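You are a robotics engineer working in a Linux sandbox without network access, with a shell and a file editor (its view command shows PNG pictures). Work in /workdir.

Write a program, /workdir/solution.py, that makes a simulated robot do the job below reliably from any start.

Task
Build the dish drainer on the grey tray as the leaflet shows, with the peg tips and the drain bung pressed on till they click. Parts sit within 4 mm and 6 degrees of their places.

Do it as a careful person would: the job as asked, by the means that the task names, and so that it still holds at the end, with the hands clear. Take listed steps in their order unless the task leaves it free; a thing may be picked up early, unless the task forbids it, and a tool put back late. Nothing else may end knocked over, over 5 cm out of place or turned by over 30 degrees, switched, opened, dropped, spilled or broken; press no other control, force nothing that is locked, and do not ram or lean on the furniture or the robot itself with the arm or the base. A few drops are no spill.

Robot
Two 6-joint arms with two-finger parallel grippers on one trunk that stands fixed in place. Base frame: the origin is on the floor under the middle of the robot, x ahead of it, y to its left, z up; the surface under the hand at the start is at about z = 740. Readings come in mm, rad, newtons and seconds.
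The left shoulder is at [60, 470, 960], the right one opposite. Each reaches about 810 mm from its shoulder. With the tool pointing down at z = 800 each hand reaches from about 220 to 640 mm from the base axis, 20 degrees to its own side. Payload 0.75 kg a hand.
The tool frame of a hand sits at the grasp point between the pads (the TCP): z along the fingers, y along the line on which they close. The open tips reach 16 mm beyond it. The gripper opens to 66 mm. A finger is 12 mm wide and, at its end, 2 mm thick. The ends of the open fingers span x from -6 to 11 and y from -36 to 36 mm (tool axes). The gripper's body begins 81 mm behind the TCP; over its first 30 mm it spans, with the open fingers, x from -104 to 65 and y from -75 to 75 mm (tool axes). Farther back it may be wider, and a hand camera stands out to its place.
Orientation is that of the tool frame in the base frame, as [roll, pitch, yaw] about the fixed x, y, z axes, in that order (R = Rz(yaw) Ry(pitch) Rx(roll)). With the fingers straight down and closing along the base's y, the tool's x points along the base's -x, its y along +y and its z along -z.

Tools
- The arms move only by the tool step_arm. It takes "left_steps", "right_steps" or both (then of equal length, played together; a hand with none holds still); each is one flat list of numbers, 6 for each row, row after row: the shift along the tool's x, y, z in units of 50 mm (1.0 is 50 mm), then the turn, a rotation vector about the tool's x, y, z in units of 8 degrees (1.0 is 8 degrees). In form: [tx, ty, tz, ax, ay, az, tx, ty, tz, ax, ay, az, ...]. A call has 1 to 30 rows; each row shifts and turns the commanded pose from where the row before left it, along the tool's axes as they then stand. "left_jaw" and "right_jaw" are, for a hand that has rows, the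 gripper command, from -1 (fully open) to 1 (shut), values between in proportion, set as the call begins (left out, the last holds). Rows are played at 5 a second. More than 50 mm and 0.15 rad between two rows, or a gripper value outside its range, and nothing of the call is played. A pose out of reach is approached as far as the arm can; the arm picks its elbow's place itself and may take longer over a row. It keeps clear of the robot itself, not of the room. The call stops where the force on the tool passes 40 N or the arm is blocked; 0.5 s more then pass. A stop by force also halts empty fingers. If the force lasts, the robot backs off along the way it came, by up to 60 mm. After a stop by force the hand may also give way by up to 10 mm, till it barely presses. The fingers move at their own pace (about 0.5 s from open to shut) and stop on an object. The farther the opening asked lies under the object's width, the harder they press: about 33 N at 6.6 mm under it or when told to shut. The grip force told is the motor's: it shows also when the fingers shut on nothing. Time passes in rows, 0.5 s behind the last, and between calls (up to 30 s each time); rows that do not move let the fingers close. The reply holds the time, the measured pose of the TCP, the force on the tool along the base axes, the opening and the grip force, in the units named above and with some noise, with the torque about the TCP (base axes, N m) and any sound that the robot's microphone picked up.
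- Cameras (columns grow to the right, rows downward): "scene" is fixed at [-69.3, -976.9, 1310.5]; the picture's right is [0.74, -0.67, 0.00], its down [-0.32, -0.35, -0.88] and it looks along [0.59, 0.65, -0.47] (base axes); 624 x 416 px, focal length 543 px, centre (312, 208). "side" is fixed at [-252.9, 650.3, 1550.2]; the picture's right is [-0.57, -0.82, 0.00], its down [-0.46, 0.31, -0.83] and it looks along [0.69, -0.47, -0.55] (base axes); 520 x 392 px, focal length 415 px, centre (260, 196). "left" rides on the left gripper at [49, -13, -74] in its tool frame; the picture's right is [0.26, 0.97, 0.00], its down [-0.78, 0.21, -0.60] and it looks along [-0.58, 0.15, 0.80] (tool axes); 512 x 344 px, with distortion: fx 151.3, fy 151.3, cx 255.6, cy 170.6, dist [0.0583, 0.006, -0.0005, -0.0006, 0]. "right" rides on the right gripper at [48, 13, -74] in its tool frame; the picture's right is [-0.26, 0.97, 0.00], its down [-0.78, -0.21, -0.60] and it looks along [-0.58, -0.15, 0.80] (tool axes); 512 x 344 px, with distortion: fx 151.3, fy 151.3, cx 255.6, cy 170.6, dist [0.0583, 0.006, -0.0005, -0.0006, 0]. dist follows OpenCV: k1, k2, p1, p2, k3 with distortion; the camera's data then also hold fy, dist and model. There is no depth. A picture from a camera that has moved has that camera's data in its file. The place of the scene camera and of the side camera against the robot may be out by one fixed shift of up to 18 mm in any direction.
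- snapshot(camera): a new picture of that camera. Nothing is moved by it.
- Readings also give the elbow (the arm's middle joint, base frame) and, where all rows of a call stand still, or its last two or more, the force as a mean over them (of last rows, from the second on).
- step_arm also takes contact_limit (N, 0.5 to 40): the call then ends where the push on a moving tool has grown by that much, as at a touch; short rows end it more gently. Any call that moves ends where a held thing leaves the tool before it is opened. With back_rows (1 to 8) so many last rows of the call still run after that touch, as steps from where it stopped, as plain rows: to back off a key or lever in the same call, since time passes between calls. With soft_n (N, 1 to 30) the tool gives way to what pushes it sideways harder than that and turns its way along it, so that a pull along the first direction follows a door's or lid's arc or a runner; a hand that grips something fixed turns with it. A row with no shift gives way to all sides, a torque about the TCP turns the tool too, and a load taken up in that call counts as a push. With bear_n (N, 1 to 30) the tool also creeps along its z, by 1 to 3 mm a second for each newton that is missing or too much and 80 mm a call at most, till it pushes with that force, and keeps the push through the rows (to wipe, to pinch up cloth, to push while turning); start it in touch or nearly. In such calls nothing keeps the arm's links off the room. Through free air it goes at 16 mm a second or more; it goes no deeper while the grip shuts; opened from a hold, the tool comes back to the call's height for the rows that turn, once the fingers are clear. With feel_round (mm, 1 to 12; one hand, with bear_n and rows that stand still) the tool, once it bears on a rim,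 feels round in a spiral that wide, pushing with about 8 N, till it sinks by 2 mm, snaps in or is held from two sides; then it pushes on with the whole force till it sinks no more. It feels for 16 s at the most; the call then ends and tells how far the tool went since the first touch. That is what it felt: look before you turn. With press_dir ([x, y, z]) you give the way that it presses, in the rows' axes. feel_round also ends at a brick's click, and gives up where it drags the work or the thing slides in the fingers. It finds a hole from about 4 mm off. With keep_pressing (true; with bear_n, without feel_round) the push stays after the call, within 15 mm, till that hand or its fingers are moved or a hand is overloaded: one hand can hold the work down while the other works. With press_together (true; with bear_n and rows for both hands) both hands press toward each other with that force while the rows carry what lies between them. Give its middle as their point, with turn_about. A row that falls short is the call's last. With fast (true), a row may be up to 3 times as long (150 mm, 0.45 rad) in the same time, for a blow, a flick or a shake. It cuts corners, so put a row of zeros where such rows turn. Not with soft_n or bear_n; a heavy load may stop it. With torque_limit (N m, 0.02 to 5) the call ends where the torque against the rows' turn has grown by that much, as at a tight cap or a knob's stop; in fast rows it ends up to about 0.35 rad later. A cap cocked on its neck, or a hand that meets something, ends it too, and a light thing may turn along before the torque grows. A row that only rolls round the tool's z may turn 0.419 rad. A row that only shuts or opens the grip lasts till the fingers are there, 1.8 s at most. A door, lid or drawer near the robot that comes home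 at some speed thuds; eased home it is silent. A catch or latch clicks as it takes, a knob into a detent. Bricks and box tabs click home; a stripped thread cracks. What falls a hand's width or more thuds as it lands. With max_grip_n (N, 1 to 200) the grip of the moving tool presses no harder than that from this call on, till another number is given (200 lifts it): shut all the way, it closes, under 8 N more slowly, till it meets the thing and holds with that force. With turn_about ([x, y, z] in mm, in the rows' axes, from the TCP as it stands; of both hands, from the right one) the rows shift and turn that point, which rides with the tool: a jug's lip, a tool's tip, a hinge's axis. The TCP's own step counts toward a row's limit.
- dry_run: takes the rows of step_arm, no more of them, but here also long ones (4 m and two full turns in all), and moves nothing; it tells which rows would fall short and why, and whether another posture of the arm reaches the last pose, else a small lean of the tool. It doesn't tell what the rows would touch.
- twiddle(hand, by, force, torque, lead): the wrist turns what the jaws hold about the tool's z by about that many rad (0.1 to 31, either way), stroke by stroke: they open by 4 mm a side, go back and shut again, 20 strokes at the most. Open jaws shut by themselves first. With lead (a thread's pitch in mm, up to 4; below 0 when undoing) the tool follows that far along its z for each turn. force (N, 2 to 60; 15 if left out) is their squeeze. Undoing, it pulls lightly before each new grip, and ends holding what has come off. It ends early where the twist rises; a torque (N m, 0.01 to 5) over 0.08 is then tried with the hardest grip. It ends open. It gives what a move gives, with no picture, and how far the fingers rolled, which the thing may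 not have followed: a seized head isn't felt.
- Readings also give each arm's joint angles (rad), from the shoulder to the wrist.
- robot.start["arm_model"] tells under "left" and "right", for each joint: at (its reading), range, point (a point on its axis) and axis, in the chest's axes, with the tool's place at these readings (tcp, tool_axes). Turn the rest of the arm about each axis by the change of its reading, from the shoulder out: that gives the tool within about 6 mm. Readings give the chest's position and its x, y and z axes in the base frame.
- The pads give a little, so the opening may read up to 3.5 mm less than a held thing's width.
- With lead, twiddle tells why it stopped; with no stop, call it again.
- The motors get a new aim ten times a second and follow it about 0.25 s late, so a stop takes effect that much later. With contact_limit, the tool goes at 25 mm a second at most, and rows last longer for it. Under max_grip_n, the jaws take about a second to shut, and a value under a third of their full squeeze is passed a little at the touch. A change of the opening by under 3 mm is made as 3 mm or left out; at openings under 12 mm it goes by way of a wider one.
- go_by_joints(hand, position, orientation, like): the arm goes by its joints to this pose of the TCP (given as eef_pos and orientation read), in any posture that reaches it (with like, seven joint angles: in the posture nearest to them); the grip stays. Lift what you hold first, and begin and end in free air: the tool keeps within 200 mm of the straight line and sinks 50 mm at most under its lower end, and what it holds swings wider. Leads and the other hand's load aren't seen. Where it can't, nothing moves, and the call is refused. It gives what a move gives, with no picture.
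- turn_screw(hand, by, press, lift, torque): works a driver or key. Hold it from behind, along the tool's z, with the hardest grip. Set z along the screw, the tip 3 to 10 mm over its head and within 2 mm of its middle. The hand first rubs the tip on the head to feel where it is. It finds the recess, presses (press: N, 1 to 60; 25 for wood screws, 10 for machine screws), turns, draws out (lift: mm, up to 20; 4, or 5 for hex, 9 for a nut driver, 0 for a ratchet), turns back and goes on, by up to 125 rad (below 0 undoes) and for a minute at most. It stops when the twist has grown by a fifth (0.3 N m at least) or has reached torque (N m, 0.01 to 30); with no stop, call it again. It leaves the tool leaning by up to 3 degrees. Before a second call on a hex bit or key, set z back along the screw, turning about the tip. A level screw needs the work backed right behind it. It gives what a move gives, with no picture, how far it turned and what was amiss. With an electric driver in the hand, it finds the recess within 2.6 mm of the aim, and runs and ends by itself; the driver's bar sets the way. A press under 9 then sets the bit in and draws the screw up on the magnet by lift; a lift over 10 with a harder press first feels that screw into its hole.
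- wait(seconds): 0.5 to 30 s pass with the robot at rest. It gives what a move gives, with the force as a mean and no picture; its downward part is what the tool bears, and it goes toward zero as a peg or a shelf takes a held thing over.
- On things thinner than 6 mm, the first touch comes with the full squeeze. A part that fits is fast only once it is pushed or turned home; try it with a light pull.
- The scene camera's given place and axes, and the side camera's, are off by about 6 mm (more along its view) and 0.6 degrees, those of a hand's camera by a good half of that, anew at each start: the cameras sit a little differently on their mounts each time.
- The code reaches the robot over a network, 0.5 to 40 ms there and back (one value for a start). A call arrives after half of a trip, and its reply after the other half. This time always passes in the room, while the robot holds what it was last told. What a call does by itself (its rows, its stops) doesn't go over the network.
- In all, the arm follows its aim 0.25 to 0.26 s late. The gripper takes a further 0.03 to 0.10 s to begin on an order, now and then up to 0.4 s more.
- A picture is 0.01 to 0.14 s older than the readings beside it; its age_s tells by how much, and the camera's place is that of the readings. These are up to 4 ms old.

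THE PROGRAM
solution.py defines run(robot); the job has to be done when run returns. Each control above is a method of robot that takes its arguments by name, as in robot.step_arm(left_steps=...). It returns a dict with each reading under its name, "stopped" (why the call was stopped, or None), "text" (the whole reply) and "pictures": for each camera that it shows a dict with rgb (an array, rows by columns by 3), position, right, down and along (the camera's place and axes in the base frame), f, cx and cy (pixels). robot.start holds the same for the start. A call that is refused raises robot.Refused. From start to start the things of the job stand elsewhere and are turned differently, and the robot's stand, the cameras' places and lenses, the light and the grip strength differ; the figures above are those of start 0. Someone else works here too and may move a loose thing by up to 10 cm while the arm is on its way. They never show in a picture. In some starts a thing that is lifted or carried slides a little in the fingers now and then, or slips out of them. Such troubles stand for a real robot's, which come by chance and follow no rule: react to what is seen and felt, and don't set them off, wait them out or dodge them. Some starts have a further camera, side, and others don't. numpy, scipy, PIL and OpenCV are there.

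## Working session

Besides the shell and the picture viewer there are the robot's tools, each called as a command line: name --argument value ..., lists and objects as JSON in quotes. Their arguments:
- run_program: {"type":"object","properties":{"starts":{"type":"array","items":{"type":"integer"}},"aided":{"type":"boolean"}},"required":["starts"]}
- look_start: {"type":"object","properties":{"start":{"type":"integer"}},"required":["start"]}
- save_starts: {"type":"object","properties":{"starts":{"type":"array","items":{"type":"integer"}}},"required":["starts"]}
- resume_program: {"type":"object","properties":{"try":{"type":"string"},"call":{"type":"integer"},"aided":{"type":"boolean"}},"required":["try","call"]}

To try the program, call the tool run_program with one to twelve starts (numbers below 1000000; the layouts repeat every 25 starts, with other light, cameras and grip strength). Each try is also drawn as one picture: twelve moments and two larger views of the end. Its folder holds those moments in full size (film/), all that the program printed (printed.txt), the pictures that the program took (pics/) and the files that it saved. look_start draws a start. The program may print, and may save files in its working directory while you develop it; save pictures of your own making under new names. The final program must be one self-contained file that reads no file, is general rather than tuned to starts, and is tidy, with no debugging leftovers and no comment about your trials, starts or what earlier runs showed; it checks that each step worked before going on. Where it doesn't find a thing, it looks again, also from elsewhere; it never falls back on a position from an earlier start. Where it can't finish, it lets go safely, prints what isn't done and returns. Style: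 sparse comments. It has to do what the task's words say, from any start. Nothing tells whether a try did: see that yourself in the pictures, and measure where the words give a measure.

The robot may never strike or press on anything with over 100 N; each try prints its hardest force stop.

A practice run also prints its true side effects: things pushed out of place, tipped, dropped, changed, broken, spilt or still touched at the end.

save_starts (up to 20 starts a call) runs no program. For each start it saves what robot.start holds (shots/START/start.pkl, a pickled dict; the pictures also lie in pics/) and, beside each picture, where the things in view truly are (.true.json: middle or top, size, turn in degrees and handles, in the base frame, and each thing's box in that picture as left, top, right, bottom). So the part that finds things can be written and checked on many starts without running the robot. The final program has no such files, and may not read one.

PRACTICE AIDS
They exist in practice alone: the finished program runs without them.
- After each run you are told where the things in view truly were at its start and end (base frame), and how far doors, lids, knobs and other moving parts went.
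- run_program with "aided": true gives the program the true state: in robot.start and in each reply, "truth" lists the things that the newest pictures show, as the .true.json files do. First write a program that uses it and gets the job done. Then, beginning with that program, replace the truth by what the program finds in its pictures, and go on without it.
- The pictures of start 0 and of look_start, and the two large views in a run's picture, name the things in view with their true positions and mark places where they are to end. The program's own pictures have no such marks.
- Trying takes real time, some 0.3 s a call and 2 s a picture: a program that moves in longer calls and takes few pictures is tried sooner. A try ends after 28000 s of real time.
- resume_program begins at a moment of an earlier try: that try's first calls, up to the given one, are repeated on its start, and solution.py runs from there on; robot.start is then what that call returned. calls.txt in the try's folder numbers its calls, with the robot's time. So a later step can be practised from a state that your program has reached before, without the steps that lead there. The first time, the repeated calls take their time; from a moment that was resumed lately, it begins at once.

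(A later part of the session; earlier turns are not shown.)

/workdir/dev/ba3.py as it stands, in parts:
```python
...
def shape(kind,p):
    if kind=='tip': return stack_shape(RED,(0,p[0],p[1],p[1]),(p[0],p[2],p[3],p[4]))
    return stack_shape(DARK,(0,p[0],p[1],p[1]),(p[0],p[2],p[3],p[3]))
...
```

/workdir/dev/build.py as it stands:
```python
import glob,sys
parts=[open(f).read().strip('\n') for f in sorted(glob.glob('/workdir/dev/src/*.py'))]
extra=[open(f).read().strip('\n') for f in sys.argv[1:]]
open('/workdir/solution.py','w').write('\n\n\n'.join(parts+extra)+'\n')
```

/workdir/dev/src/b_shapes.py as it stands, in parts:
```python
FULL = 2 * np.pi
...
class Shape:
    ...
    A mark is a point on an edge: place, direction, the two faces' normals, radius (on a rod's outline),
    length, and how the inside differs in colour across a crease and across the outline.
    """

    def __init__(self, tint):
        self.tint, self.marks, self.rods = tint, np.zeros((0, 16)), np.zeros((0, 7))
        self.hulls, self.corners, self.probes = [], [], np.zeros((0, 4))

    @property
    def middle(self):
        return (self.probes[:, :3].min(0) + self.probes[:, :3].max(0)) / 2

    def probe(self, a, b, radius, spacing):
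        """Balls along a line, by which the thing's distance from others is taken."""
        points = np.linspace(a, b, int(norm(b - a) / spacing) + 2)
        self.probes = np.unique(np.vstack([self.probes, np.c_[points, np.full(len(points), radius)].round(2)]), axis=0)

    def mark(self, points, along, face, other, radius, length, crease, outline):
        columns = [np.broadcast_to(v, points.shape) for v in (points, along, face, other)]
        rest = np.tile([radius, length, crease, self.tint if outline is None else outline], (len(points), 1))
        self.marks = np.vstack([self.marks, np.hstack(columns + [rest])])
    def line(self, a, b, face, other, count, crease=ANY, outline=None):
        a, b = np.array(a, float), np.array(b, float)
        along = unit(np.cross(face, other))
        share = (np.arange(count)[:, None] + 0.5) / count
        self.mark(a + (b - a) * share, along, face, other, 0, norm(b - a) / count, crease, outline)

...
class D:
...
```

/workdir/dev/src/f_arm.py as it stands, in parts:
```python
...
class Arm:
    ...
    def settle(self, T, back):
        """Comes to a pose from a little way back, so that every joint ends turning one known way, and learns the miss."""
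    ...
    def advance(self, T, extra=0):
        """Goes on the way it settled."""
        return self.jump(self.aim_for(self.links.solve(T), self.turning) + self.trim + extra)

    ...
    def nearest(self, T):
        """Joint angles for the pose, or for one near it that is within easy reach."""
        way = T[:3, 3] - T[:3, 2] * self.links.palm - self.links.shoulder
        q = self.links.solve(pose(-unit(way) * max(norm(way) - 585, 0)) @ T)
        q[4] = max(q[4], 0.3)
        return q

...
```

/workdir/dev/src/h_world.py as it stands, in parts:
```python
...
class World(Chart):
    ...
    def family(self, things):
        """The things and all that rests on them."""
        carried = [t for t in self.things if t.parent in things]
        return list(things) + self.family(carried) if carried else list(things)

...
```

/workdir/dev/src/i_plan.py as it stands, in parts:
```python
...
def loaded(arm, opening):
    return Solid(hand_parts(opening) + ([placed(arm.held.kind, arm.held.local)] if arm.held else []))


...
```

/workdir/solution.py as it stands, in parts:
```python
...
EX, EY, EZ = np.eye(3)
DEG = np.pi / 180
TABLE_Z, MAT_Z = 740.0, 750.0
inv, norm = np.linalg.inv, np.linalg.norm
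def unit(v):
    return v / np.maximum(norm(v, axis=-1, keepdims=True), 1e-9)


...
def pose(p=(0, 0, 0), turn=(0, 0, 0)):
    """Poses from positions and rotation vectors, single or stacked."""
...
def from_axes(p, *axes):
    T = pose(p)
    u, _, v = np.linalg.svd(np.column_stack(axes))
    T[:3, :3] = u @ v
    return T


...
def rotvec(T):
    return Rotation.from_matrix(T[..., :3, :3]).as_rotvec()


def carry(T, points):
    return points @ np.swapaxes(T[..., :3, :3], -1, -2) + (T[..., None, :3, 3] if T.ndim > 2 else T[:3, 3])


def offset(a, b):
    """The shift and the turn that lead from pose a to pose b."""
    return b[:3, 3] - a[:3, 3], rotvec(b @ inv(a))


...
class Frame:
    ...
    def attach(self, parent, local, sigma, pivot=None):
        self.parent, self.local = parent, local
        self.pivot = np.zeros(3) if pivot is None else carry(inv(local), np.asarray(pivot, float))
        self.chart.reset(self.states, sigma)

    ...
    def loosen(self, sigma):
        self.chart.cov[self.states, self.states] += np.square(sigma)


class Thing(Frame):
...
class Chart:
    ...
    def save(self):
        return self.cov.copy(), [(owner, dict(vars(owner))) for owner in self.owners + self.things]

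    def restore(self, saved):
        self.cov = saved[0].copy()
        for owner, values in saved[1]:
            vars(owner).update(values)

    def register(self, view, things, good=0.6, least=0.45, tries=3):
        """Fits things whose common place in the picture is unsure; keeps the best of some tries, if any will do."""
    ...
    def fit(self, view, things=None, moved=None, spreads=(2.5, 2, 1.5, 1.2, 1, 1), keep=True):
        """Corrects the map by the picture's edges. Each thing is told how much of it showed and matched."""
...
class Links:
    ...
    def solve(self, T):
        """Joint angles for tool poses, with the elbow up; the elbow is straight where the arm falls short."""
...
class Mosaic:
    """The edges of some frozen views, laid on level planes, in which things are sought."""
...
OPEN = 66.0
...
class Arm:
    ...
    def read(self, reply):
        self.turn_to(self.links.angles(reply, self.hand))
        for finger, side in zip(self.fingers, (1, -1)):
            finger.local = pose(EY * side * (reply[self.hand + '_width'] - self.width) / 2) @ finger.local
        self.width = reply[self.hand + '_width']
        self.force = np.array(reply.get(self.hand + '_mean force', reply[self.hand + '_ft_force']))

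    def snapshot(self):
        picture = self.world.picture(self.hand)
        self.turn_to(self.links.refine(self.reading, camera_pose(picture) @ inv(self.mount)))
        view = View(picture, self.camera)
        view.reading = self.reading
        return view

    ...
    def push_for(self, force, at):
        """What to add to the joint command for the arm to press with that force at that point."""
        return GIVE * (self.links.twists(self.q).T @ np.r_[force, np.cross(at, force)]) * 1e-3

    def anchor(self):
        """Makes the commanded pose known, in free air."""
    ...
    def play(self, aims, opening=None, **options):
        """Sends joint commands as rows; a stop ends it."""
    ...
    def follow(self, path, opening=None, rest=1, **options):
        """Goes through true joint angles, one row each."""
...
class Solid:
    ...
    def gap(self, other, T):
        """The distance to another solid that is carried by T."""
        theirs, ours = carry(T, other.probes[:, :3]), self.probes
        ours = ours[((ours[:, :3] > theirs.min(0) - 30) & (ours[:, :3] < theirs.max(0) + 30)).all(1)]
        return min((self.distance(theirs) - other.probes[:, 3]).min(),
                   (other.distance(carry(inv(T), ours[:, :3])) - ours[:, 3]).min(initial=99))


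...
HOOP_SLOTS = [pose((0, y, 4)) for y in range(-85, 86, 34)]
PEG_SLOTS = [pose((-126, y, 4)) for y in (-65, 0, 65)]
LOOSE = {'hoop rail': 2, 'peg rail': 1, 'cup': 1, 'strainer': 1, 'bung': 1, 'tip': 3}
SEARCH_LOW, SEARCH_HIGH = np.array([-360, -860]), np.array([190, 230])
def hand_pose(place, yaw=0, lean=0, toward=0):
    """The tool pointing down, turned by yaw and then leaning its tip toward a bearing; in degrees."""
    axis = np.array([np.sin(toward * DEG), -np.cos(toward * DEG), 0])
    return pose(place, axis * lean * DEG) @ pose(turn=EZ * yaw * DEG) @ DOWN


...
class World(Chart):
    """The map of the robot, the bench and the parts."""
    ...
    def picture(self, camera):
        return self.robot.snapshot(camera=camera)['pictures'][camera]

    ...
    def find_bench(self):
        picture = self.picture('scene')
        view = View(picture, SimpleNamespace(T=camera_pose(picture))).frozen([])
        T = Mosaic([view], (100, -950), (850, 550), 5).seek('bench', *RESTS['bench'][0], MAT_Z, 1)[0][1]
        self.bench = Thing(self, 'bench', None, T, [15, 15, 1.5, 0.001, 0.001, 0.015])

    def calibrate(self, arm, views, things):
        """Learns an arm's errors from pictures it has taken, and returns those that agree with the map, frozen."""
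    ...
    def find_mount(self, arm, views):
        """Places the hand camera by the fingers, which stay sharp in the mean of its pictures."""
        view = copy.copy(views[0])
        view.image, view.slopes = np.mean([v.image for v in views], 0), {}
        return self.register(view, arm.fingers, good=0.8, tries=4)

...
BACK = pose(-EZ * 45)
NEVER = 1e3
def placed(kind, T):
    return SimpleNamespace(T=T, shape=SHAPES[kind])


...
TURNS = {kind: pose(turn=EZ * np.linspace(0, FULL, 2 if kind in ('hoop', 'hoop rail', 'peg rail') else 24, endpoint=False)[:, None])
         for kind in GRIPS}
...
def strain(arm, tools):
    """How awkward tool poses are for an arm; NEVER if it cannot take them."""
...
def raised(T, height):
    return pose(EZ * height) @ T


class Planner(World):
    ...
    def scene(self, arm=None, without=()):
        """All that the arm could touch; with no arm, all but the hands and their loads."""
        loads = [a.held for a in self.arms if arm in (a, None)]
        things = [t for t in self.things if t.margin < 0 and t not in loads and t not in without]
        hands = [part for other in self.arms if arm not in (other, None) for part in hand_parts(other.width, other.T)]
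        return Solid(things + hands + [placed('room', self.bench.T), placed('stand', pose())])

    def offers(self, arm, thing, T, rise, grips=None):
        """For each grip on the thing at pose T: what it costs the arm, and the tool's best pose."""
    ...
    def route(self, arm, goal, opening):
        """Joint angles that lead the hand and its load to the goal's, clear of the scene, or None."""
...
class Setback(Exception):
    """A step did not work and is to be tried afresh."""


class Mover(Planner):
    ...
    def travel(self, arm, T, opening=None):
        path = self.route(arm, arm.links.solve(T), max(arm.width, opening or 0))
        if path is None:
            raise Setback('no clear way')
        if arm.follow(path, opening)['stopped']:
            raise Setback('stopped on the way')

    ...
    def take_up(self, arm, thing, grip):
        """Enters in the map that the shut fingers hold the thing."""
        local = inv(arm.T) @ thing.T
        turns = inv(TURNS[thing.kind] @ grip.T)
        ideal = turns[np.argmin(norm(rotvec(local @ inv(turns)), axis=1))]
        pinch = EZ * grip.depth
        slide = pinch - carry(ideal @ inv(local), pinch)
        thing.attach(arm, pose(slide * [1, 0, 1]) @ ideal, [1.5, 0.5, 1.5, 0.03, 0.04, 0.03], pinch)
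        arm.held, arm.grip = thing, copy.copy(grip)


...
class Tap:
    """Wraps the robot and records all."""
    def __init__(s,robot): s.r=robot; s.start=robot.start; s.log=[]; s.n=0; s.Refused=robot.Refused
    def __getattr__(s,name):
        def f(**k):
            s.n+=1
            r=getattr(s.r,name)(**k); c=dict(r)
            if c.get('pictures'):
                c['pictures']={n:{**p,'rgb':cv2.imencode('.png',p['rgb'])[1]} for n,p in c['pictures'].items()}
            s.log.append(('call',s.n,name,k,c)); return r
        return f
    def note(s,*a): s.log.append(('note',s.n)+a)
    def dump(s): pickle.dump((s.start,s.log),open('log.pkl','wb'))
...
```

```bash
cd /workdir && cat > dev/src/j_moves.py <<'E'
SWEEPS = {'right': [((-176, -280, 240), 0, 0, 0), ((-86, -250, 210), 15, 15, 0), ((-86, -110, 230), 70, 25, 60),
                    ((-245, -200, 190), 30, 0, 0), ((-255, -400, 190), 0, 0, 0), ((-136, -380, 160), -80, 10, -60),
                    ((-250, -600, 190), -20, 0, 0), ((-46, -560, 190), 20, 15, 0), ((20, -700, 190), 0, 20, -10),
                    ((-190, -680, 160), 0, 15, -90)],
          'left': [((-176, 80, 250), 0, 0, 0), ((-96, 80, 230), -30, 25, -30), ((-226, 0, 210), -70, 10, -70),
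                   ((-255, -60, 200), -10, 0, 0), ((-156, 170, 210), 50, 20, -20), ((-250, 130, 180), 0, 0, 0)]}
SLIDE = [3, 0.3, 3, 0.02, 0.12, 0.02]
NUDGE = [3, 3, 0.3, 0.002, 0.002, 0.025]


class Setback(Exception):
    """A step did not work and is to be tried afresh."""


def agrees(thing, least=0.62):
    return thing.shown > 4 and thing.match > least * USUAL[thing.kind]


class Mover(Planner):
    """Single moves, looks and searches."""

    def checked(self, arm, reply):
        """Notices a lost load and a stopped move."""
        thing = arm.held
        if thing and arm.width < 0.4 * arm.grip.width:
            self.let_go(arm, None)
            thing.lost = True
            raise Setback(f'the {thing.kind} slipped out')
        if reply['stopped']:
            raise Setback('a move was stopped')

    def travel(self, arm, T, opening=None):
        path = self.route(arm, arm.links.solve(T), max(arm.width, opening or 0))
        if path is None:
            raise Setback('no clear way')
        self.checked(arm, arm.follow(path, opening))

    def glide(self, arm, T, step=12):
        self.checked(arm, arm.follow(arm.line(arm.T, T, step)))

    def jaws(self, arm, opening, force=200):
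        return arm.play(arm.aim[None], opening, max_grip_n=force)

    def park(self, arm):
        home = hand_pose((300, arm.links.shoulder[1], 1060))
        if norm(arm.T[:3, 3] - home[:3, 3]) > 60:
            self.travel(arm, home, None if arm.held else OPEN)

    def make_room(self, arm, point):
        """Parks the other arm if it is near the point, or near this arm's way there."""
        other = self.other(arm)
        if (other.T[1, 3] - np.array([point[1], arm.T[1, 3]])).dot if False else np.sign(other.links.shoulder[1]) * (other.T[1, 3] - point[1]) < 330:
            self.park(other)

    def take_up(self, arm, thing, grip):
        """Enters in the map that the shut fingers hold the thing."""
        local = inv(arm.T) @ thing.T
        turns = inv(TURNS[thing.kind] @ grip.T)
        ideal = turns[np.argmin(norm(rotvec(local @ inv(turns)), axis=1))]
        pinch = EZ * grip.depth
        slide = pinch - carry(ideal @ inv(local), pinch)
        thing.attach(arm, pose(slide * [1, 0, 1]) @ ideal, [1.5, 0.8, 1.5, 0.03, 0.04, 0.03], pinch)
        arm.held, arm.grip = thing, copy.copy(grip)
        self.handled.add(thing.kind)

    def let_go(self, arm, parent):
        """Enters in the map that the held thing now rests on the parent."""
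        thing, arm.held = arm.held, None
        local = thing.T if parent is None else inv(parent.T) @ thing.T
        thing.attach(parent, local, [1, 1, 1.5, 0.015, 0.015, 0.01], local[:3, 3])

    def refit(self, view, thing, sigma):
        """Fits a thing that may have shifted: where it was and, if that is poor, farther around."""
        things, before = self.family([thing]), self.save()
        self.fit(view, things)
        kept = self.save() if agrees(thing) else before
        result = thing.match, thing.shown
        if not agrees(thing, 0.85):
            self.restore(before)
            thing.loosen(sigma)
            usual = USUAL[thing.kind]
            if self.register(view, things, 0.85 * usual, max(result[0] + 0.04, 0.7 * usual), 2):
                return
        self.restore(kept)
        thing.match, thing.shown = result

    def look(self, arm, *unsure):
        """Corrects the map by a new picture. Loose things that no longer match are sought nearby, or else noted as lost."""
        view = arm.snapshot()
        self.tray.loosen([0.15, 0.15, 0, 0, 0, 0.0007])
        apart = self.family(list(unsure) + [t for t in self.things if t.lost])
        for thing in self.things:
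            thing.match = thing.shown = 0
        known = [t for t in self.things if t.margin < 0 and t not in apart]
        before = self.save()
        self.fit(view, known)
        odd = [t for t in known if t.parent is None and t is not self.bench and t.shown > 14 and not agrees(t)]
        if odd:
            self.restore(before)
            self.fit(view, [t for t in known if t not in self.family(odd)])
        for thing in odd + list(unsure):
            self.refit(view, thing, SLIDE if thing.parent in self.arms else NUDGE)
        for thing in odd:
            thing.lost = not agrees(thing, 0.55)
        return view

    def tour(self, arm, poses, look):
        """Goes to those poses that it can, and returns what look gives at each."""
        views = []
        for T in poses:
            T = arm.links.tool(arm.nearest(T))
            self.make_room(arm, T[:3, 3])
            if strain(arm, T) < NEVER and self.scene(arm).gap(loaded(arm, OPEN), T) > 15:
                try:
                    self.travel(arm, T, None if arm.held else OPEN)
                except Setback:
                    self.back_off(arm)
                    continue
                views.append(look())
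        return views

    def sweep(self, arm, scatter, look):
        """Pictures of the arm's side of the mat."""
        jitter = scatter * self.random.normal(size=(len(SWEEPS[arm.hand]), 3))
        return self.tour(arm, [hand_pose(carry(self.bench.T, np.add(place, (20 * x, 40 * y, 0))), yaw + 40 * turn, lean, toward)
                               for (place, yaw, lean, toward), (x, y, turn) in zip(SWEEPS[arm.hand], jitter)], look)

    def views_of(self, point, distance, count):
        """Frozen views of a point from different sides, taken by the arm that is best placed."""
        arm = min(self.arms, key=lambda arm: norm(point - arm.links.shoulder) + 120 * bool(arm.held))
        bearing = np.arctan2(*(point - arm.links.shoulder)[1::-1]) / DEG
        poses = []
        for turn in self.random.uniform(-15, 15) + np.array([0, -55, 55, -25, 25, -90, 90]):
            for lean, far in itertools.product((8, 25, 42), (0, 50, 100)):
                T = hand_pose(point, bearing + turn, lean, bearing + turn / 2) @ pose((-28, 0, -distance - far))
                if len(poses) < count and strain(arm, T) < 8 and self.scene(arm).gap(loaded(arm, OPEN), T) > 20 and T[2, 3] > 800:
                    poses.append(T)
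                    break
        return self.tour(arm, poses, lambda: self.look(arm).frozen(arm.fingers))

    def confirm(self, thing, views):
        """Takes close pictures of where a lost thing seems to be, and tells if it is there."""
        point = middle(thing)
        close = self.views_of(point, 45 + 0.45 * thing.shape.size, 2)
        views += close
        reach = 25 + 0.7 * thing.shape.size
        thing.lost = not close or self.find(thing, Mosaic(close, point - reach, point + reach, cell_for(thing))) < 0.68
        return not thing.lost

    def search_in(self, thing, views, low, high, mosaic=None):
        """Seeks a lost thing in the views; what is not plain is checked from close by."""
        for _ in range(3):
            quality = self.find(thing, mosaic or Mosaic(views, low, high, cell_for(thing)))
            thing.lost, mosaic = quality < 0.85, None
            if not thing.lost or quality < 0.3 or self.confirm(thing, views):
                break
        return not thing.lost

    def locate(self, thing):
        """Finds a lost thing: near where it was, or else anywhere."""
        point, reach = np.r_[middle(thing)[:2], MAT_Z], 130 + 0.6 * thing.shape.size
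        views = self.views_of(point, 130 + 0.2 * thing.shape.size, 3)
        if views and self.search_in(thing, views, point - reach, point + reach):
            return True
        for arm in self.arms:
            views += self.sweep(arm, 1, lambda: self.look(arm).frozen(arm.fingers))
        return self.search_in(thing, views, self.bench.T[:2, 3] + SEARCH_LOW, self.bench.T[:2, 3] + SEARCH_HIGH)

    def back_off(self, arm):
        """Gets a hand out of touch after a mishap."""
        arm.anchor()
        if self.scene(arm).gap(loaded(arm, arm.width), arm.T) < 12:
            goal = raised(arm.T, 35) if arm.held else arm.T @ BACK
            arm.follow(arm.line(arm.T, arm.links.tool(arm.nearest(goal)), 10))
            arm.anchor()

    def survey(self):
        """Learns the errors of both arms and finds all parts."""
        self.find_bench()
        for kind, slots in (('hoop', HOOP_SLOTS), ('peg', PEG_SLOTS)):
            for T in slots:
                Thing(self, kind, self.bench, T, [0.5, 0.5, 0.2, 0.01, 0.01, 0.005])
        pictures = {}
        for arm in self.arms:
            arm.anchor()
        for arm in self.arms:
            pictures[arm] = self.sweep(arm, 0, arm.snapshot)
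            self.find_mount(arm, pictures[arm])
            self.calibrate(arm, pictures[arm], [self.bench])

        def views(things):
            return [view for arm in self.arms for view in self.calibrate(arm, pictures[arm], things)]

        low, high = self.bench.T[:2, 3] + SEARCH_LOW, self.bench.T[:2, 3] + SEARCH_HIGH
        frozen = views([self.bench])
        self.tray = self.unseen('tray')
        if self.search_in(self.tray, frozen, low, high) or self.locate(self.tray):
            self.tray.loosen([2, 2, 0, 0, 0, 0.01])
            frozen = views([t for t in self.things if t.margin < 0])
        mosaic = Mosaic(list(frozen), low, high)
        for kind, count in LOOSE.items():
            for _ in range(count):
                self.search_in(self.unseen(kind), frozen, low, high, mosaic)

    def unseen(self, kind):
        thing = Thing(self, kind, None, self.bench.T @ pose((-120, -350, 0)), np.ones(6))
        thing.lost = True
        return thing


def cell_for(thing):
    return 4 if thing.kind == 'tray' else 2.5
E
python - <<'E'
p='/workdir/dev/src/j_moves.py'; s=open(p).read()
s=s.replace("if (other.T[1, 3] - np.array([point[1], arm.T[1, 3]])).dot if False else np.sign(","if np.sign(").replace("near the point, or near this arm's way there.","near the point.")
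open(p,'w').write(s)
p='/workdir/dev/src/b_shapes.py'; s=open(p).read()
s=s.replace('''    def probe(self''','''    @property
    def size(self):
        return np.ptp(self.probes[:, :3], axis=0).max()

    def probe(self''')
open(p,'w').write(s)
E
cat > dev/src/k_job.py <<'E'
FLOOR = 5.0
SQUEEZE = {'tip': 6, 'bung': 7, 'cup': 9}
SNAPPING = ('tip', 'bung')
FEELERS = [(0, 0), (0, 0)] + [(radius * np.cos(angle), radius * np.sin(angle))
                              for radius, count in ((1, 4), (1.9, 6)) for angle in np.arange(count) * FULL / count + radius]


class Builder(Mover):
    """The steps of the leaflet."""

    def list_steps(self):
        """Each step has a kind of part, its seat on the tray, how far it goes in, and the steps that it rests on."""
        def steps(kind, seats, travel, on=()):
            seats = sorted(seats, key=lambda T: -norm(carry(self.tray.T, T[:3, 3]) - self.right.links.shoulder))
            return [SimpleNamespace(kind=kind, seat=T, travel=travel, on=list(on), part=None) for T in seats]

        rails = steps('hoop rail', [pose((D.hx, y, FLOOR)) for y in (D.hy0, D.hy1)], 17)
        peg_rail = steps('peg rail', [pose((0, D.py, FLOOR))], 17)
        hoops = steps('hoop', [pose((D.hx + x, -28, FLOOR), EZ * np.pi / 2) for x in range(-85, 86, 34)], 22, rails)
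        pegs = steps('peg', [pose((x, D.py, FLOOR)) for x in (-85, 0, 85)], 24, peg_rail)
        tips = [steps('tip', [raised(peg.seat, 106.5)], 11.5, [peg])[0] for peg in pegs]
        bung = steps('bung', [pose((D.boss_x, D.boss_y, FLOOR))], 8.3)
        cup = steps('cup', [pose((D.ring_x, D.ring_y, FLOOR))], 13)
        return rails + peg_rail + hoops + pegs + tips + bung + cup + steps('strainer', [raised(cup[0].seat, 3)], 69, cup)

    def seat(self, step):
        """Where a step's part has to go, by where the parts under it really sit."""
        T = self.tray.T @ step.seat
        moves = [under.part.T @ inv(self.tray.T @ under.seat @ nearest_turn(under.part, self.tray.T @ under.seat)) for under in step.on]
        if step.kind == 'hoop':
            feet = [carry(move, carry(self.tray.T, np.array([step.seat[0, 3], under.seat[1, 3], 25])))
                    for move, under in zip(moves, step.on)]
            across = unit((feet[0] - feet[1]) * [1, 1, 0])
            return from_axes(np.r_[np.mean(feet, 0)[:2], T[2, 3]], across * np.sign(across @ T[:3, 0]),
                             np.cross(EZ, across) * np.sign(across @ T[:3, 0]), EZ)
        mouth = T[:3, 3] + EZ * step.travel
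        return pose((carry(moves[0], mouth) - mouth) * [1, 1, 0]) @ T if moves else T

    def sits(self, step, part):
        """If the part is in its place, with a margin to spare."""
        T = self.tray.T @ step.seat
        T = T @ nearest_turn(part, T)
        shift = carry(part.T, part.shape.middle) - carry(T, part.shape.middle)
        axes = [2] if len(TURNS[part.kind]) > 2 else [0, 2]
        return norm(shift) < 3.6 and all(part.T[:3, i] @ T[:3, i] > np.cos(5 * DEG) for i in axes)

    def watch(self, arm, *unsure):
        """Looks, and gives up the attempt if something is not where the map has it."""
        self.look(arm, *unsure)
        for thing in unsure:
            if thing.parent not in self.arms and not agrees(thing):
                thing.lost = True
        for thing in self.things:
            if thing.lost and thing not in self.missing:
                raise Setback(f'the {thing.kind} is not where it was')

    def come_over(self, arm, T, opening=None):
        """Stops well above a pose, to see that the way down is free."""
        self.make_room(arm, T[:3, 3])
        if norm(arm.T[:3, 3] - T[:3, 3]) > 70:
            above = arm.links.tool(arm.nearest(raised(T, 55)))
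            if strain(arm, above) < NEVER and self.scene(arm).gap(loaded(arm, opening or arm.width), above) > 8:
                self.travel(arm, above, opening)
                self.watch(arm, *filter(None, [arm.held]))

    def close_on(self, arm, thing, grip, relative):
        """Brings the open hand from close by to its pose relative to the thing, and shuts it."""
        for _ in range(2):
            self.watch(arm, thing)
            shift, _ = offset(arm.T, thing.T @ relative @ BACK)
            if norm(shift) < 4:
                break
            self.glide(arm, thing.T @ relative @ BACK)
        self.glide(arm, thing.T @ relative @ pose(-EZ * 12))
        self.look(arm, thing)
        arm.settle(thing.T @ relative, -arm.T[:3, 2] * 10)
        if norm(offset(arm.T, thing.T @ relative)[0]) > 1.5:
            arm.settle(thing.T @ relative, -arm.T[:3, 2] * 6)
        self.jaws(arm, 0, SQUEEZE.get(thing.kind, 200))
        if not 0.4 * grip.width < arm.width < grip.width + 4:
            self.jaws(arm, grip.opening)
            thing.lost = thing.parent not in self.arms
            raise Setback(f'the grip missed the {thing.kind}')

    def fetch(self, thing, plan):
        arm, relative = plan.arm, inv(thing.T) @ plan.tool
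        self.come_over(arm, thing.T @ relative @ BACK, plan.grip.opening)
        self.travel(arm, thing.T @ relative @ BACK, plan.grip.opening)
        thing.loosen([1, 1, 0.5, 0.005, 0.005, 0.01])
        self.close_on(arm, thing, plan.grip, relative)
        self.take_up(arm, thing, plan.grip)
        self.glide(arm, raised(arm.T, 32), 8)
        self.look(arm, thing)

    def hand_over(self, thing, plan):
        giver, taker, passing = plan.arm, plan.passing.taker, plan.passing
        relative = nearest_turn(thing, giver.T @ inv(plan.grip.T)).T @ plan.grip.T @ inv(passing.giving) @ passing.taking
        self.make_room(giver, passing.giving[:3, 3])
        self.travel(giver, passing.giving)
        thing.loosen([0.5, 0.1, 0.5, 0.005, 0.02, 0.005])
        self.look(giver, thing)
        self.travel(taker, thing.T @ relative @ BACK, passing.grip.opening)
        giver.anchor()
        self.close_on(taker, thing, passing.grip, relative)
        self.jaws(giver, plan.grip.opening)
        giver.held = None
        self.take_up(taker, thing, passing.grip)
        self.glide(giver, giver.T @ BACK)
        self.look(taker, thing)
        self.park(giver)

    def lower(self, arm, thing, seat, travel):
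        """Lowers the held thing into a seat, gently and as often as it takes; returns the tool's pose for a height."""
        grip = copy.copy(arm.grip)
        grip.T = inv(thing.local)
        turn = inv(seat()) @ self.offers(arm, thing, seat(), travel + 12, [grip])[1][0] @ thing.local

        def tool(height, aside=(0, 0)):
            return pose((*aside, height)) @ seat() @ turn @ inv(thing.local)

        def miss():
            return thing.T[:3, 3] - seat()[:3, 3]

        self.come_over(arm, tool(travel + 12))
        self.travel(arm, tool(travel + 12))
        thing.loosen([0.5, 0.1, 0.5, 0.005, 0.02, 0.005])
        self.watch(arm, thing)
        depths = [depth for depth in (2.5, 5.5, 9, 14, 20, 28, 38, 48, 58) if depth < travel - 2] + [travel]
        for aside in FEELERS:
            arm.settle(tool(travel + 5), EZ * 6)
            thing.loosen([0.2, 0.1, 0.2, 0.003, 0.008, 0.003])
            self.watch(arm, thing)
            for _ in range(4):
                arm.settle(tool(travel + 2.5, aside), EZ * 6)
                if norm(miss()[:2] - aside) < 0.45 or not travel:
                    break
            self.trace('near', aside, miss(), thing.match)
            for depth in depths:
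                self.checked(arm, arm.advance(tool(travel - depth, aside)))
                self.trace('down', travel - depth, miss(), arm.force, arm.width)
                if miss()[2] > travel - depth + 2.2:
                    break
            if miss()[2] < (travel - 2.5 if thing.kind in SNAPPING else 2.5):
                return tool
            self.tray.loosen([0.5, 0.5, 0, 0, 0, 0.003])
        raise Setback(f'the {thing.kind} did not go in')

    def trace(self, *words):
        pass

    def press(self, arm, T, point):
        """Presses straight down, harder and harder, and tells if something clicked."""
        for force in (6, 10, 14, 18, 22, 26):
            here = raised(T, arm.T[2, 3] - T[2, 3] - 1)
            reply = arm.advance(here, arm.push_for(-EZ * force, point))
            self.trace('push', force, arm.T[:3, 3] - T[:3, 3], arm.force, arm.width, reply['text'])
            if 'snap' in reply['text'] or reply['stopped'] or arm.T[2, 3] < T[2, 3] - 5:
                break
        arm.anchor()
        return 'snap' in reply['text']

    def release(self, arm, parent):
        thing = arm.held
        self.jaws(arm, arm.grip.opening)
        self.let_go(arm, parent)
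        self.tray.loosen([0.5, 0.5, 0, 0, 0, 0.003])
        self.glide(arm, arm.T @ BACK)
        self.look(arm, thing)

    def attempt(self, step):
        """Gets a part to the step's seat, by as many stages as it takes."""
        for _ in range(6):
            free = [t for t in self.parts(step.kind) if not t.lost and all(t is not other.part for other in self.steps)]
            free.sort(key=lambda t: (t.parent not in self.arms, t.parent is self.bench, self.failures.get(t, 0), t.T[1, 3]))
            thing, plan = next(((t, plan) for t in free for plan in [self.plan(t, self.seat(step), step.travel + 12)] if plan), (None, None))
            if plan is None:
                raise Setback(f'no {step.kind} can be brought there')
            self.failures[thing] = self.failures.get(thing, 0) + 1
            self.trace('plan', step.kind, plan)
            arm = plan.arm
            if arm.held is not thing:
                self.fetch(thing, plan)
            if hasattr(plan, 'passing'):
                self.hand_over(thing, plan)
            elif hasattr(plan, 'stop'):
                self.lower(arm, thing, lambda: plan.stop, 0)
                self.release(arm, None)
            else:
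                return self.fit_in(arm, thing, step)
        raise Setback(f'the {step.kind} found no way to its place')

    def fit_in(self, arm, thing, step):
        tool = self.lower(arm, thing, lambda: self.seat(step), step.travel)
        clicked = True
        if thing.kind in SNAPPING:
            self.jaws(arm, 0)
            clicked = self.press(arm, tool(0), thing.T[:3, 3])
        self.release(arm, self.tray)
        self.trace('released', step.kind, thing.T[:3, 3] - self.seat(step)[:3, 3], thing.match, clicked)
        if not (agrees(thing) and self.sits(step, thing)):
            thing.loosen([1, 1, 3, 0.02, 0.02, 0.01])
            views = self.views_of(middle(thing), 60 + 0.4 * thing.shape.size, 2)
            thing.lost = not agrees(thing)
            self.trace('rechecked', step.kind, thing.T[:3, 3] - self.seat(step)[:3, 3], thing.match, len(views))
        if thing.lost or not self.sits(step, thing) or not clicked:
            raise Setback(f'the {step.kind} does not sit in its place')
        step.part = thing

    def recover(self):
        """Clears the hands and finds what was lost."""
        for arm in self.arms:
            self.back_off(arm)
        for thing in sorted(self.things, key=lambda t: -t.shape.size):
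            if thing.lost and thing not in self.missing and not self.locate(thing):
                self.missing.add(thing)

    def build(self):
        self.missing, self.failures = set(), {}
        self.survey()
        self.recover()
        self.steps = self.list_steps()
        self.trace('surveyed')
        for step in self.steps:
            for _ in range(5):
                try:
                    self.attempt(step)
                    break
                except Setback as setback:
                    print(setback)
                    self.trace('setback', str(setback))
                    self.recover()
            if step.part is None:
                break
        for arm in self.arms:
            self.park(arm)


def nearest_turn(thing, T):
    """The turn about its own axis that leaves a thing as it is and brings pose T nearest to its pose."""
    yaw = np.arctan2(*(inv(T) @ thing.T)[1::-1, 0])
    return pose(turn=EZ * (yaw if len(TURNS[thing.kind]) > 2 else np.pi * np.round(yaw / np.pi)))
E
cat > dev/exp/log.py <<'E'
import pickle, time
class Tap:
    """Wraps the robot and records all."""
    def __init__(s,robot): s.r=robot; s.start=robot.start; s.log=[]; s.n=0; s.Refused=robot.Refused
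    def __getattr__(s,name):
        def f(**k):
            s.n+=1
            try: r=getattr(s.r,name)(**k)
            except s.Refused as e: s.log.append(('refused',s.n,name,k,str(e))); raise
            c=dict(r); c.pop('truth',None)
            if c.get('pictures'):
                c['pictures']={n:{**p,'rgb':cv2.imencode('.png',p['rgb'])[1]} for n,p in c['pictures'].items()}
            s.log.append(('call',s.n,name,k,c)); return r
        return f
    def note(s,*a): s.log.append(('note',s.n)+a)
    def dump(s): pickle.dump((s.start,s.log),open('log.pkl','wb'))
def state(w):
    return dict(things=[(t.kind,t.T,t.match,t.shown) for t in w.things],lost=[t.lost for t in w.things],cpu=time.process_time(),arms={a.hand:dict(T=a.T,q=a.q,bias=a.bias,camera=a.camera.T,aim=a.aim,width=a.width,held=None if a.held is None else w.things.index(a.held)) for a in w.arms})
def plain(x):
    if isinstance(x,Arm): return x.hand
    if isinstance(x,SimpleNamespace): return {k:plain(v) for k,v in vars(x).items()}
    return x
_look=Mover.look
def look(s,arm,*u):
    v=_look(s,arm,*u); s.robot.note('look',arm.hand,state(s),[s.things.index(t) for t in u]); return v
Mover.look=look
_find=World.find
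def find(s,t,m):
    q=_find(s,t,m); s.robot.note('find',t.kind,s.things.index(t),q,t.T,len(m.views)); return q
World.find=find
Builder.trace=lambda s,*a: s.robot.note(*map(plain,a))
E
cat > dev/exp/e3.py <<'E'
def run(robot):
    tap=Tap(robot); w=Builder(tap); t0=time.time(); global print; say=print; print=lambda *a:None
    try: w.build()
    except Exception as e:
        import traceback; tap.note('error',traceback.format_exc()); say('ERR',repr(e))
    tap.note('end',state(w)); tap.dump(); say('done',sum(s.part is not None for s in getattr(w,'steps',[])),'calls',tap.n,'cpu',round(time.process_time()),'wall',round(time.time()-t0))
E
python dev/build.py dev/exp/log.py dev/exp/e3.py; python -c "import solution"; python -m pyflakes solution.py 2>&1 | head
```

```text
python3.13: No module named pyflakes
```

run_program --starts '[0,12,18]'

```text
start 0: the program ran to its end; ended at 467 s after 190 calls; force stops 0; side effects: drainer rail1 is still touched; picture: runs/009_start0/film.png
truly, at the start (base frame, mm): drainer tray middle [470.0, -260.0, 761.0], turned -90.0 degrees; hoop rail middle [470.0, -465.0, 761.0], turned 0.0 degrees; hoop rail middle [470.0, -521.0, 761.0], turned 0.0 degrees; peg rail middle [470.0, -579.0, 762.0], turned 0.0 degrees; plate hoop middle [556.0, 135.0, 800.0], turned -90.0 degrees; plate hoop middle [556.0, 101.0, 800.0], turned -90.0 degrees; plate hoop middle [556.0, 67.0, 800.0], turned -90.0 degrees; plate hoop middle [556.0, 33.0, 800.0], turned -90.0 degrees; plate hoop middle [556.0, -1.0, 800.0], turned -90.0 degrees; plate hoop middle [556.0, -35.0, 800.0], turned -90.0 degrees; glass peg middle [430.0, 115.0, 813.0], turned -90.0 degrees; glass peg middle [430.0, 50.0, 813.0], turned -90.0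 degrees; glass peg middle [430.0, -15.0, 813.0], turned -90.0 degrees; cutlery cup middle [625.0, -664.0, 786.0], turned 60.0 degrees; lift out strainer middle [482.0, -671.0, 795.0], turned 29.0 degrees; peg tip middle [384.0, -56.0, 759.0], turned -99.0 degrees
truly, at the end (base frame, mm): drainer tray middle [470.0, -260.0, 761.0], turned -90.0 degrees; hoop rail middle [470.0, -465.0, 761.0], turned 0.0 degrees; hoop rail middle [293.0, -467.0, 1044.0], turned -1.0 degrees; peg rail middle [470.0, -579.0, 762.0], turned 0.0 degrees; plate hoop middle [556.0, 135.0, 800.0], turned -90.0 degrees; plate hoop middle [556.0, 101.0, 800.0], turned -90.0 degrees; plate hoop middle [556.0, 67.0, 800.0], turned -90.0 degrees; plate hoop middle [556.0, 33.0, 800.0], turned -90.0 degrees; plate hoop middle [556.0, -1.0, 800.0], turned -90.0 degrees; plate hoop middle [556.0, -35.0, 800.0], turned -90.0 degrees; glass peg middle [430.0, 115.0, 813.0], turned -90.0 degrees; glass peg middle [430.0, 50.0, 813.0], turned -90.0 degrees; glass peg middle [430.0, -15.0, 813.0], turned -90.0 degrees; cutlery cup middle [625.0, -664.0, 786.0], turned 60.0 degrees; lift out strainer middle [482.0, -671.0, 795.0], turned 29.0 degrees; peg tip middle [384.0, -56.0, 759.0], turned -99.0 degrees
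done 0 calls 190 cpu 144 wall 529

start 12: the program ran to its end; ended at 678 s after 558 calls; force stops 0; side effects: none; picture: runs/009_start12/film.png
truly, at the start (base frame, mm): drainer tray middle [417.0, -267.0, 761.0], turned -90.0 degrees; hoop rail middle [417.0, -472.0, 761.0], turned 0.0 degrees; hoop rail middle [417.0, -528.0, 761.0], turned 0.0 degrees; peg rail middle [417.0, -586.0, 762.0], turned 0.0 degrees; plate hoop middle [503.0, 128.0, 800.0], turned -90.0 degrees; plate hoop middle [503.0, 94.0, 800.0], turned -90.0 degrees; plate hoop middle [503.0, 60.0, 800.0], turned -90.0 degrees; plate hoop middle [503.0, 26.0, 800.0], turned -90.0 degrees; plate hoop middle [503.0, -8.0, 800.0], turned -90.0 degrees; plate hoop middle [503.0, -42.0, 800.0], turned -90.0 degrees; glass peg middle [377.0, 108.0, 813.0], turned -90.0 degrees; glass peg middle [377.0, 43.0, 813.0], turned -90.0 degrees; glass peg middle [377.0, -22.0, 813.0], turned -90.0 degrees; cutlery cup middle [517.0, -662.0, 786.0], turned -90.0 degrees; lift out strainer middle [269.0, -357.0, 795.0], turned 2.0 degrees; peg tip middle [265.0, -69.0, 759.0], turned -53.0 degrees
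truly, at the end (base frame, mm): drainer tray middle [412.0, -266.0, 761.0], turned -90.0 degrees; hoop rail middle [336.0, -229.0, 766.0], turned 90.0 degrees; hoop rail middle [432.0, -229.0, 766.0], turned 90.0 degrees; peg rail middle [492.0, -266.0, 767.0], turned 90.0 degrees; plate hoop middle [384.0, -316.0, 801.0], turned -90.0 degrees; plate hoop middle [383.0, -278.0, 801.0], turned -90.0 degrees; plate hoop middle [383.0, -246.0, 801.0], turned -90.0 degrees; plate hoop middle [383.0, -212.0, 801.0], turned 90.0 degrees; plate hoop middle [384.0, -179.0, 801.0], turned 90.0 degrees; plate hoop middle [384.0, -144.0, 801.0], turned -90.0 degrees; glass peg middle [491.0, -266.0, 814.0], turned -74.0 degrees; glass peg middle [492.0, -181.0, 814.0], turned -46.0 degrees; glass peg middle [376.0, -20.0, 813.0], turned -91.0 degrees; cutlery cup middle [517.0, -662.0, 786.0], turned -90.0 degrees; lift out strainer middle [269.0, -356.0, 795.0], turned 2.0 degrees; peg tip middle [265.0, -68.0, 759.0], turned -53.0 degrees
done 11 calls 558 cpu 118 wall 825

start 18: the program ran to its end; ended at 1164 s after 1086 calls; force stops 0; side effects: drainer peg0 is still touched; picture: runs/009_start18/film.png
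truly, at the start (base frame, mm): drainer tray middle [437.0, -250.0, 761.0], turned 89.0 degrees; hoop rail middle [470.0, -465.0, 761.0], turned 0.0 degrees; hoop rail middle [470.0, -521.0, 761.0], turned 0.0 degrees; peg rail middle [470.0, -579.0, 762.0], turned 0.0 degrees; plate hoop middle [556.0, 135.0, 800.0], turned -90.0 degrees; plate hoop middle [556.0, 101.0, 800.0], turned -90.0 degrees; plate hoop middle [556.0, 67.0, 800.0], turned -90.0 degrees; plate hoop middle [556.0, 33.0, 800.0], turned -90.0 degrees; plate hoop middle [556.0, -1.0, 800.0], turned -90.0 degrees; plate hoop middle [556.0, -35.0, 800.0], turned -90.0 degrees; glass peg middle [430.0, 115.0, 813.0], turned -90.0 degrees; glass peg middle [430.0, 50.0, 813.0], turned -90.0 degrees; glass peg middle [430.0, -15.0, 813.0], turned -90.0 degrees; cutlery cup middle [601.0, -659.0, 786.0], turned 77.0 degrees; lift out strainer middle [381.0, -640.0, 795.0], turned -154.0 degrees; peg tip middle [293.0, 89.0, 749.0], turned 90.0 degrees
truly, at the end (base frame, mm): drainer tray middle [440.0, -250.0, 761.0], turned 89.0 degrees; hoop rail middle [419.0, -285.0, 766.0], turned 89.0 degrees; hoop rail middle [514.0, -288.0, 766.0], turned 89.0 degrees; peg rail middle [360.0, -249.0, 767.0], turned 89.0 degrees; plate hoop middle [465.0, -372.0, 801.0], turned 88.0 degrees; plate hoop middle [466.0, -338.0, 801.0], turned 88.0 degrees; plate hoop middle [466.0, -304.0, 801.0], turned 88.0 degrees; plate hoop middle [467.0, -270.0, 801.0], turned -92.0 degrees; plate hoop middle [467.0, -236.0, 801.0], turned -92.0 degrees; plate hoop middle [468.0, -202.0, 801.0], turned -92.0 degrees; glass peg middle [310.0, -468.0, 1061.0], turned -125.0 degrees; glass peg middle [362.0, -164.0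, 814.0], turned -19.0 degrees; glass peg middle [431.0, -16.0, 813.0], turned -90.0 degrees; cutlery cup middle [601.0, -659.0, 786.0], turned 77.0 degrees; lift out strainer middle [381.0, -640.0, 795.0], turned -154.0 degrees; peg tip middle [293.0, 89.0, 749.0], turned 90.0 degrees
done 10 calls 1086 cpu 185 wall 1492
```

```bash
cd /workdir; ls; ls dev dev/src dev/exp; wc -l dev/src/*.py
```

```text
dev
pics
runs
shots
solution.py
start0
dev:
ba.py
ba2.py
ba3.py
build.py
c1.py
core0.py
exp
f1.py
f2.py
f3.py
f4.py
f5.py
f6.py
fitted.pkl
k1.py
k2.py
k3.py
k4.py
k5.py
k6.py
kin0.py
lib.py
notes.py
ov.py
p1.py
replay.py
show.py
src
t1.py
t2.py
t3.py
v
views.pkl
views2.pkl
z1.py
z2.py
z3.py
z4.py
z5.py
z6.py
z7.py

dev/exp:
e1.py
e2.py
e3.py
id1.py
log.py
survey1.py

dev/src:
a_math.py
b_shapes.py
c_vision.py
d_links.py
e_find.py
f_arm.py
g_solid.py
h_world.py
i_plan.py
j_moves.py
k_job.py
   72 dev/src/a_math.py
  215 dev/src/b_shapes.py
  333 dev/src/c_vision.py
   79 dev/src/d_links.py
   91 dev/src/e_find.py
  157 dev/src/f_arm.py
   31 dev/src/g_solid.py
  138 dev/src/h_world.py
  229 dev/src/i_plan.py
  212 dev/src/j_moves.py
  241 dev/src/k_job.py
 1798 total
```

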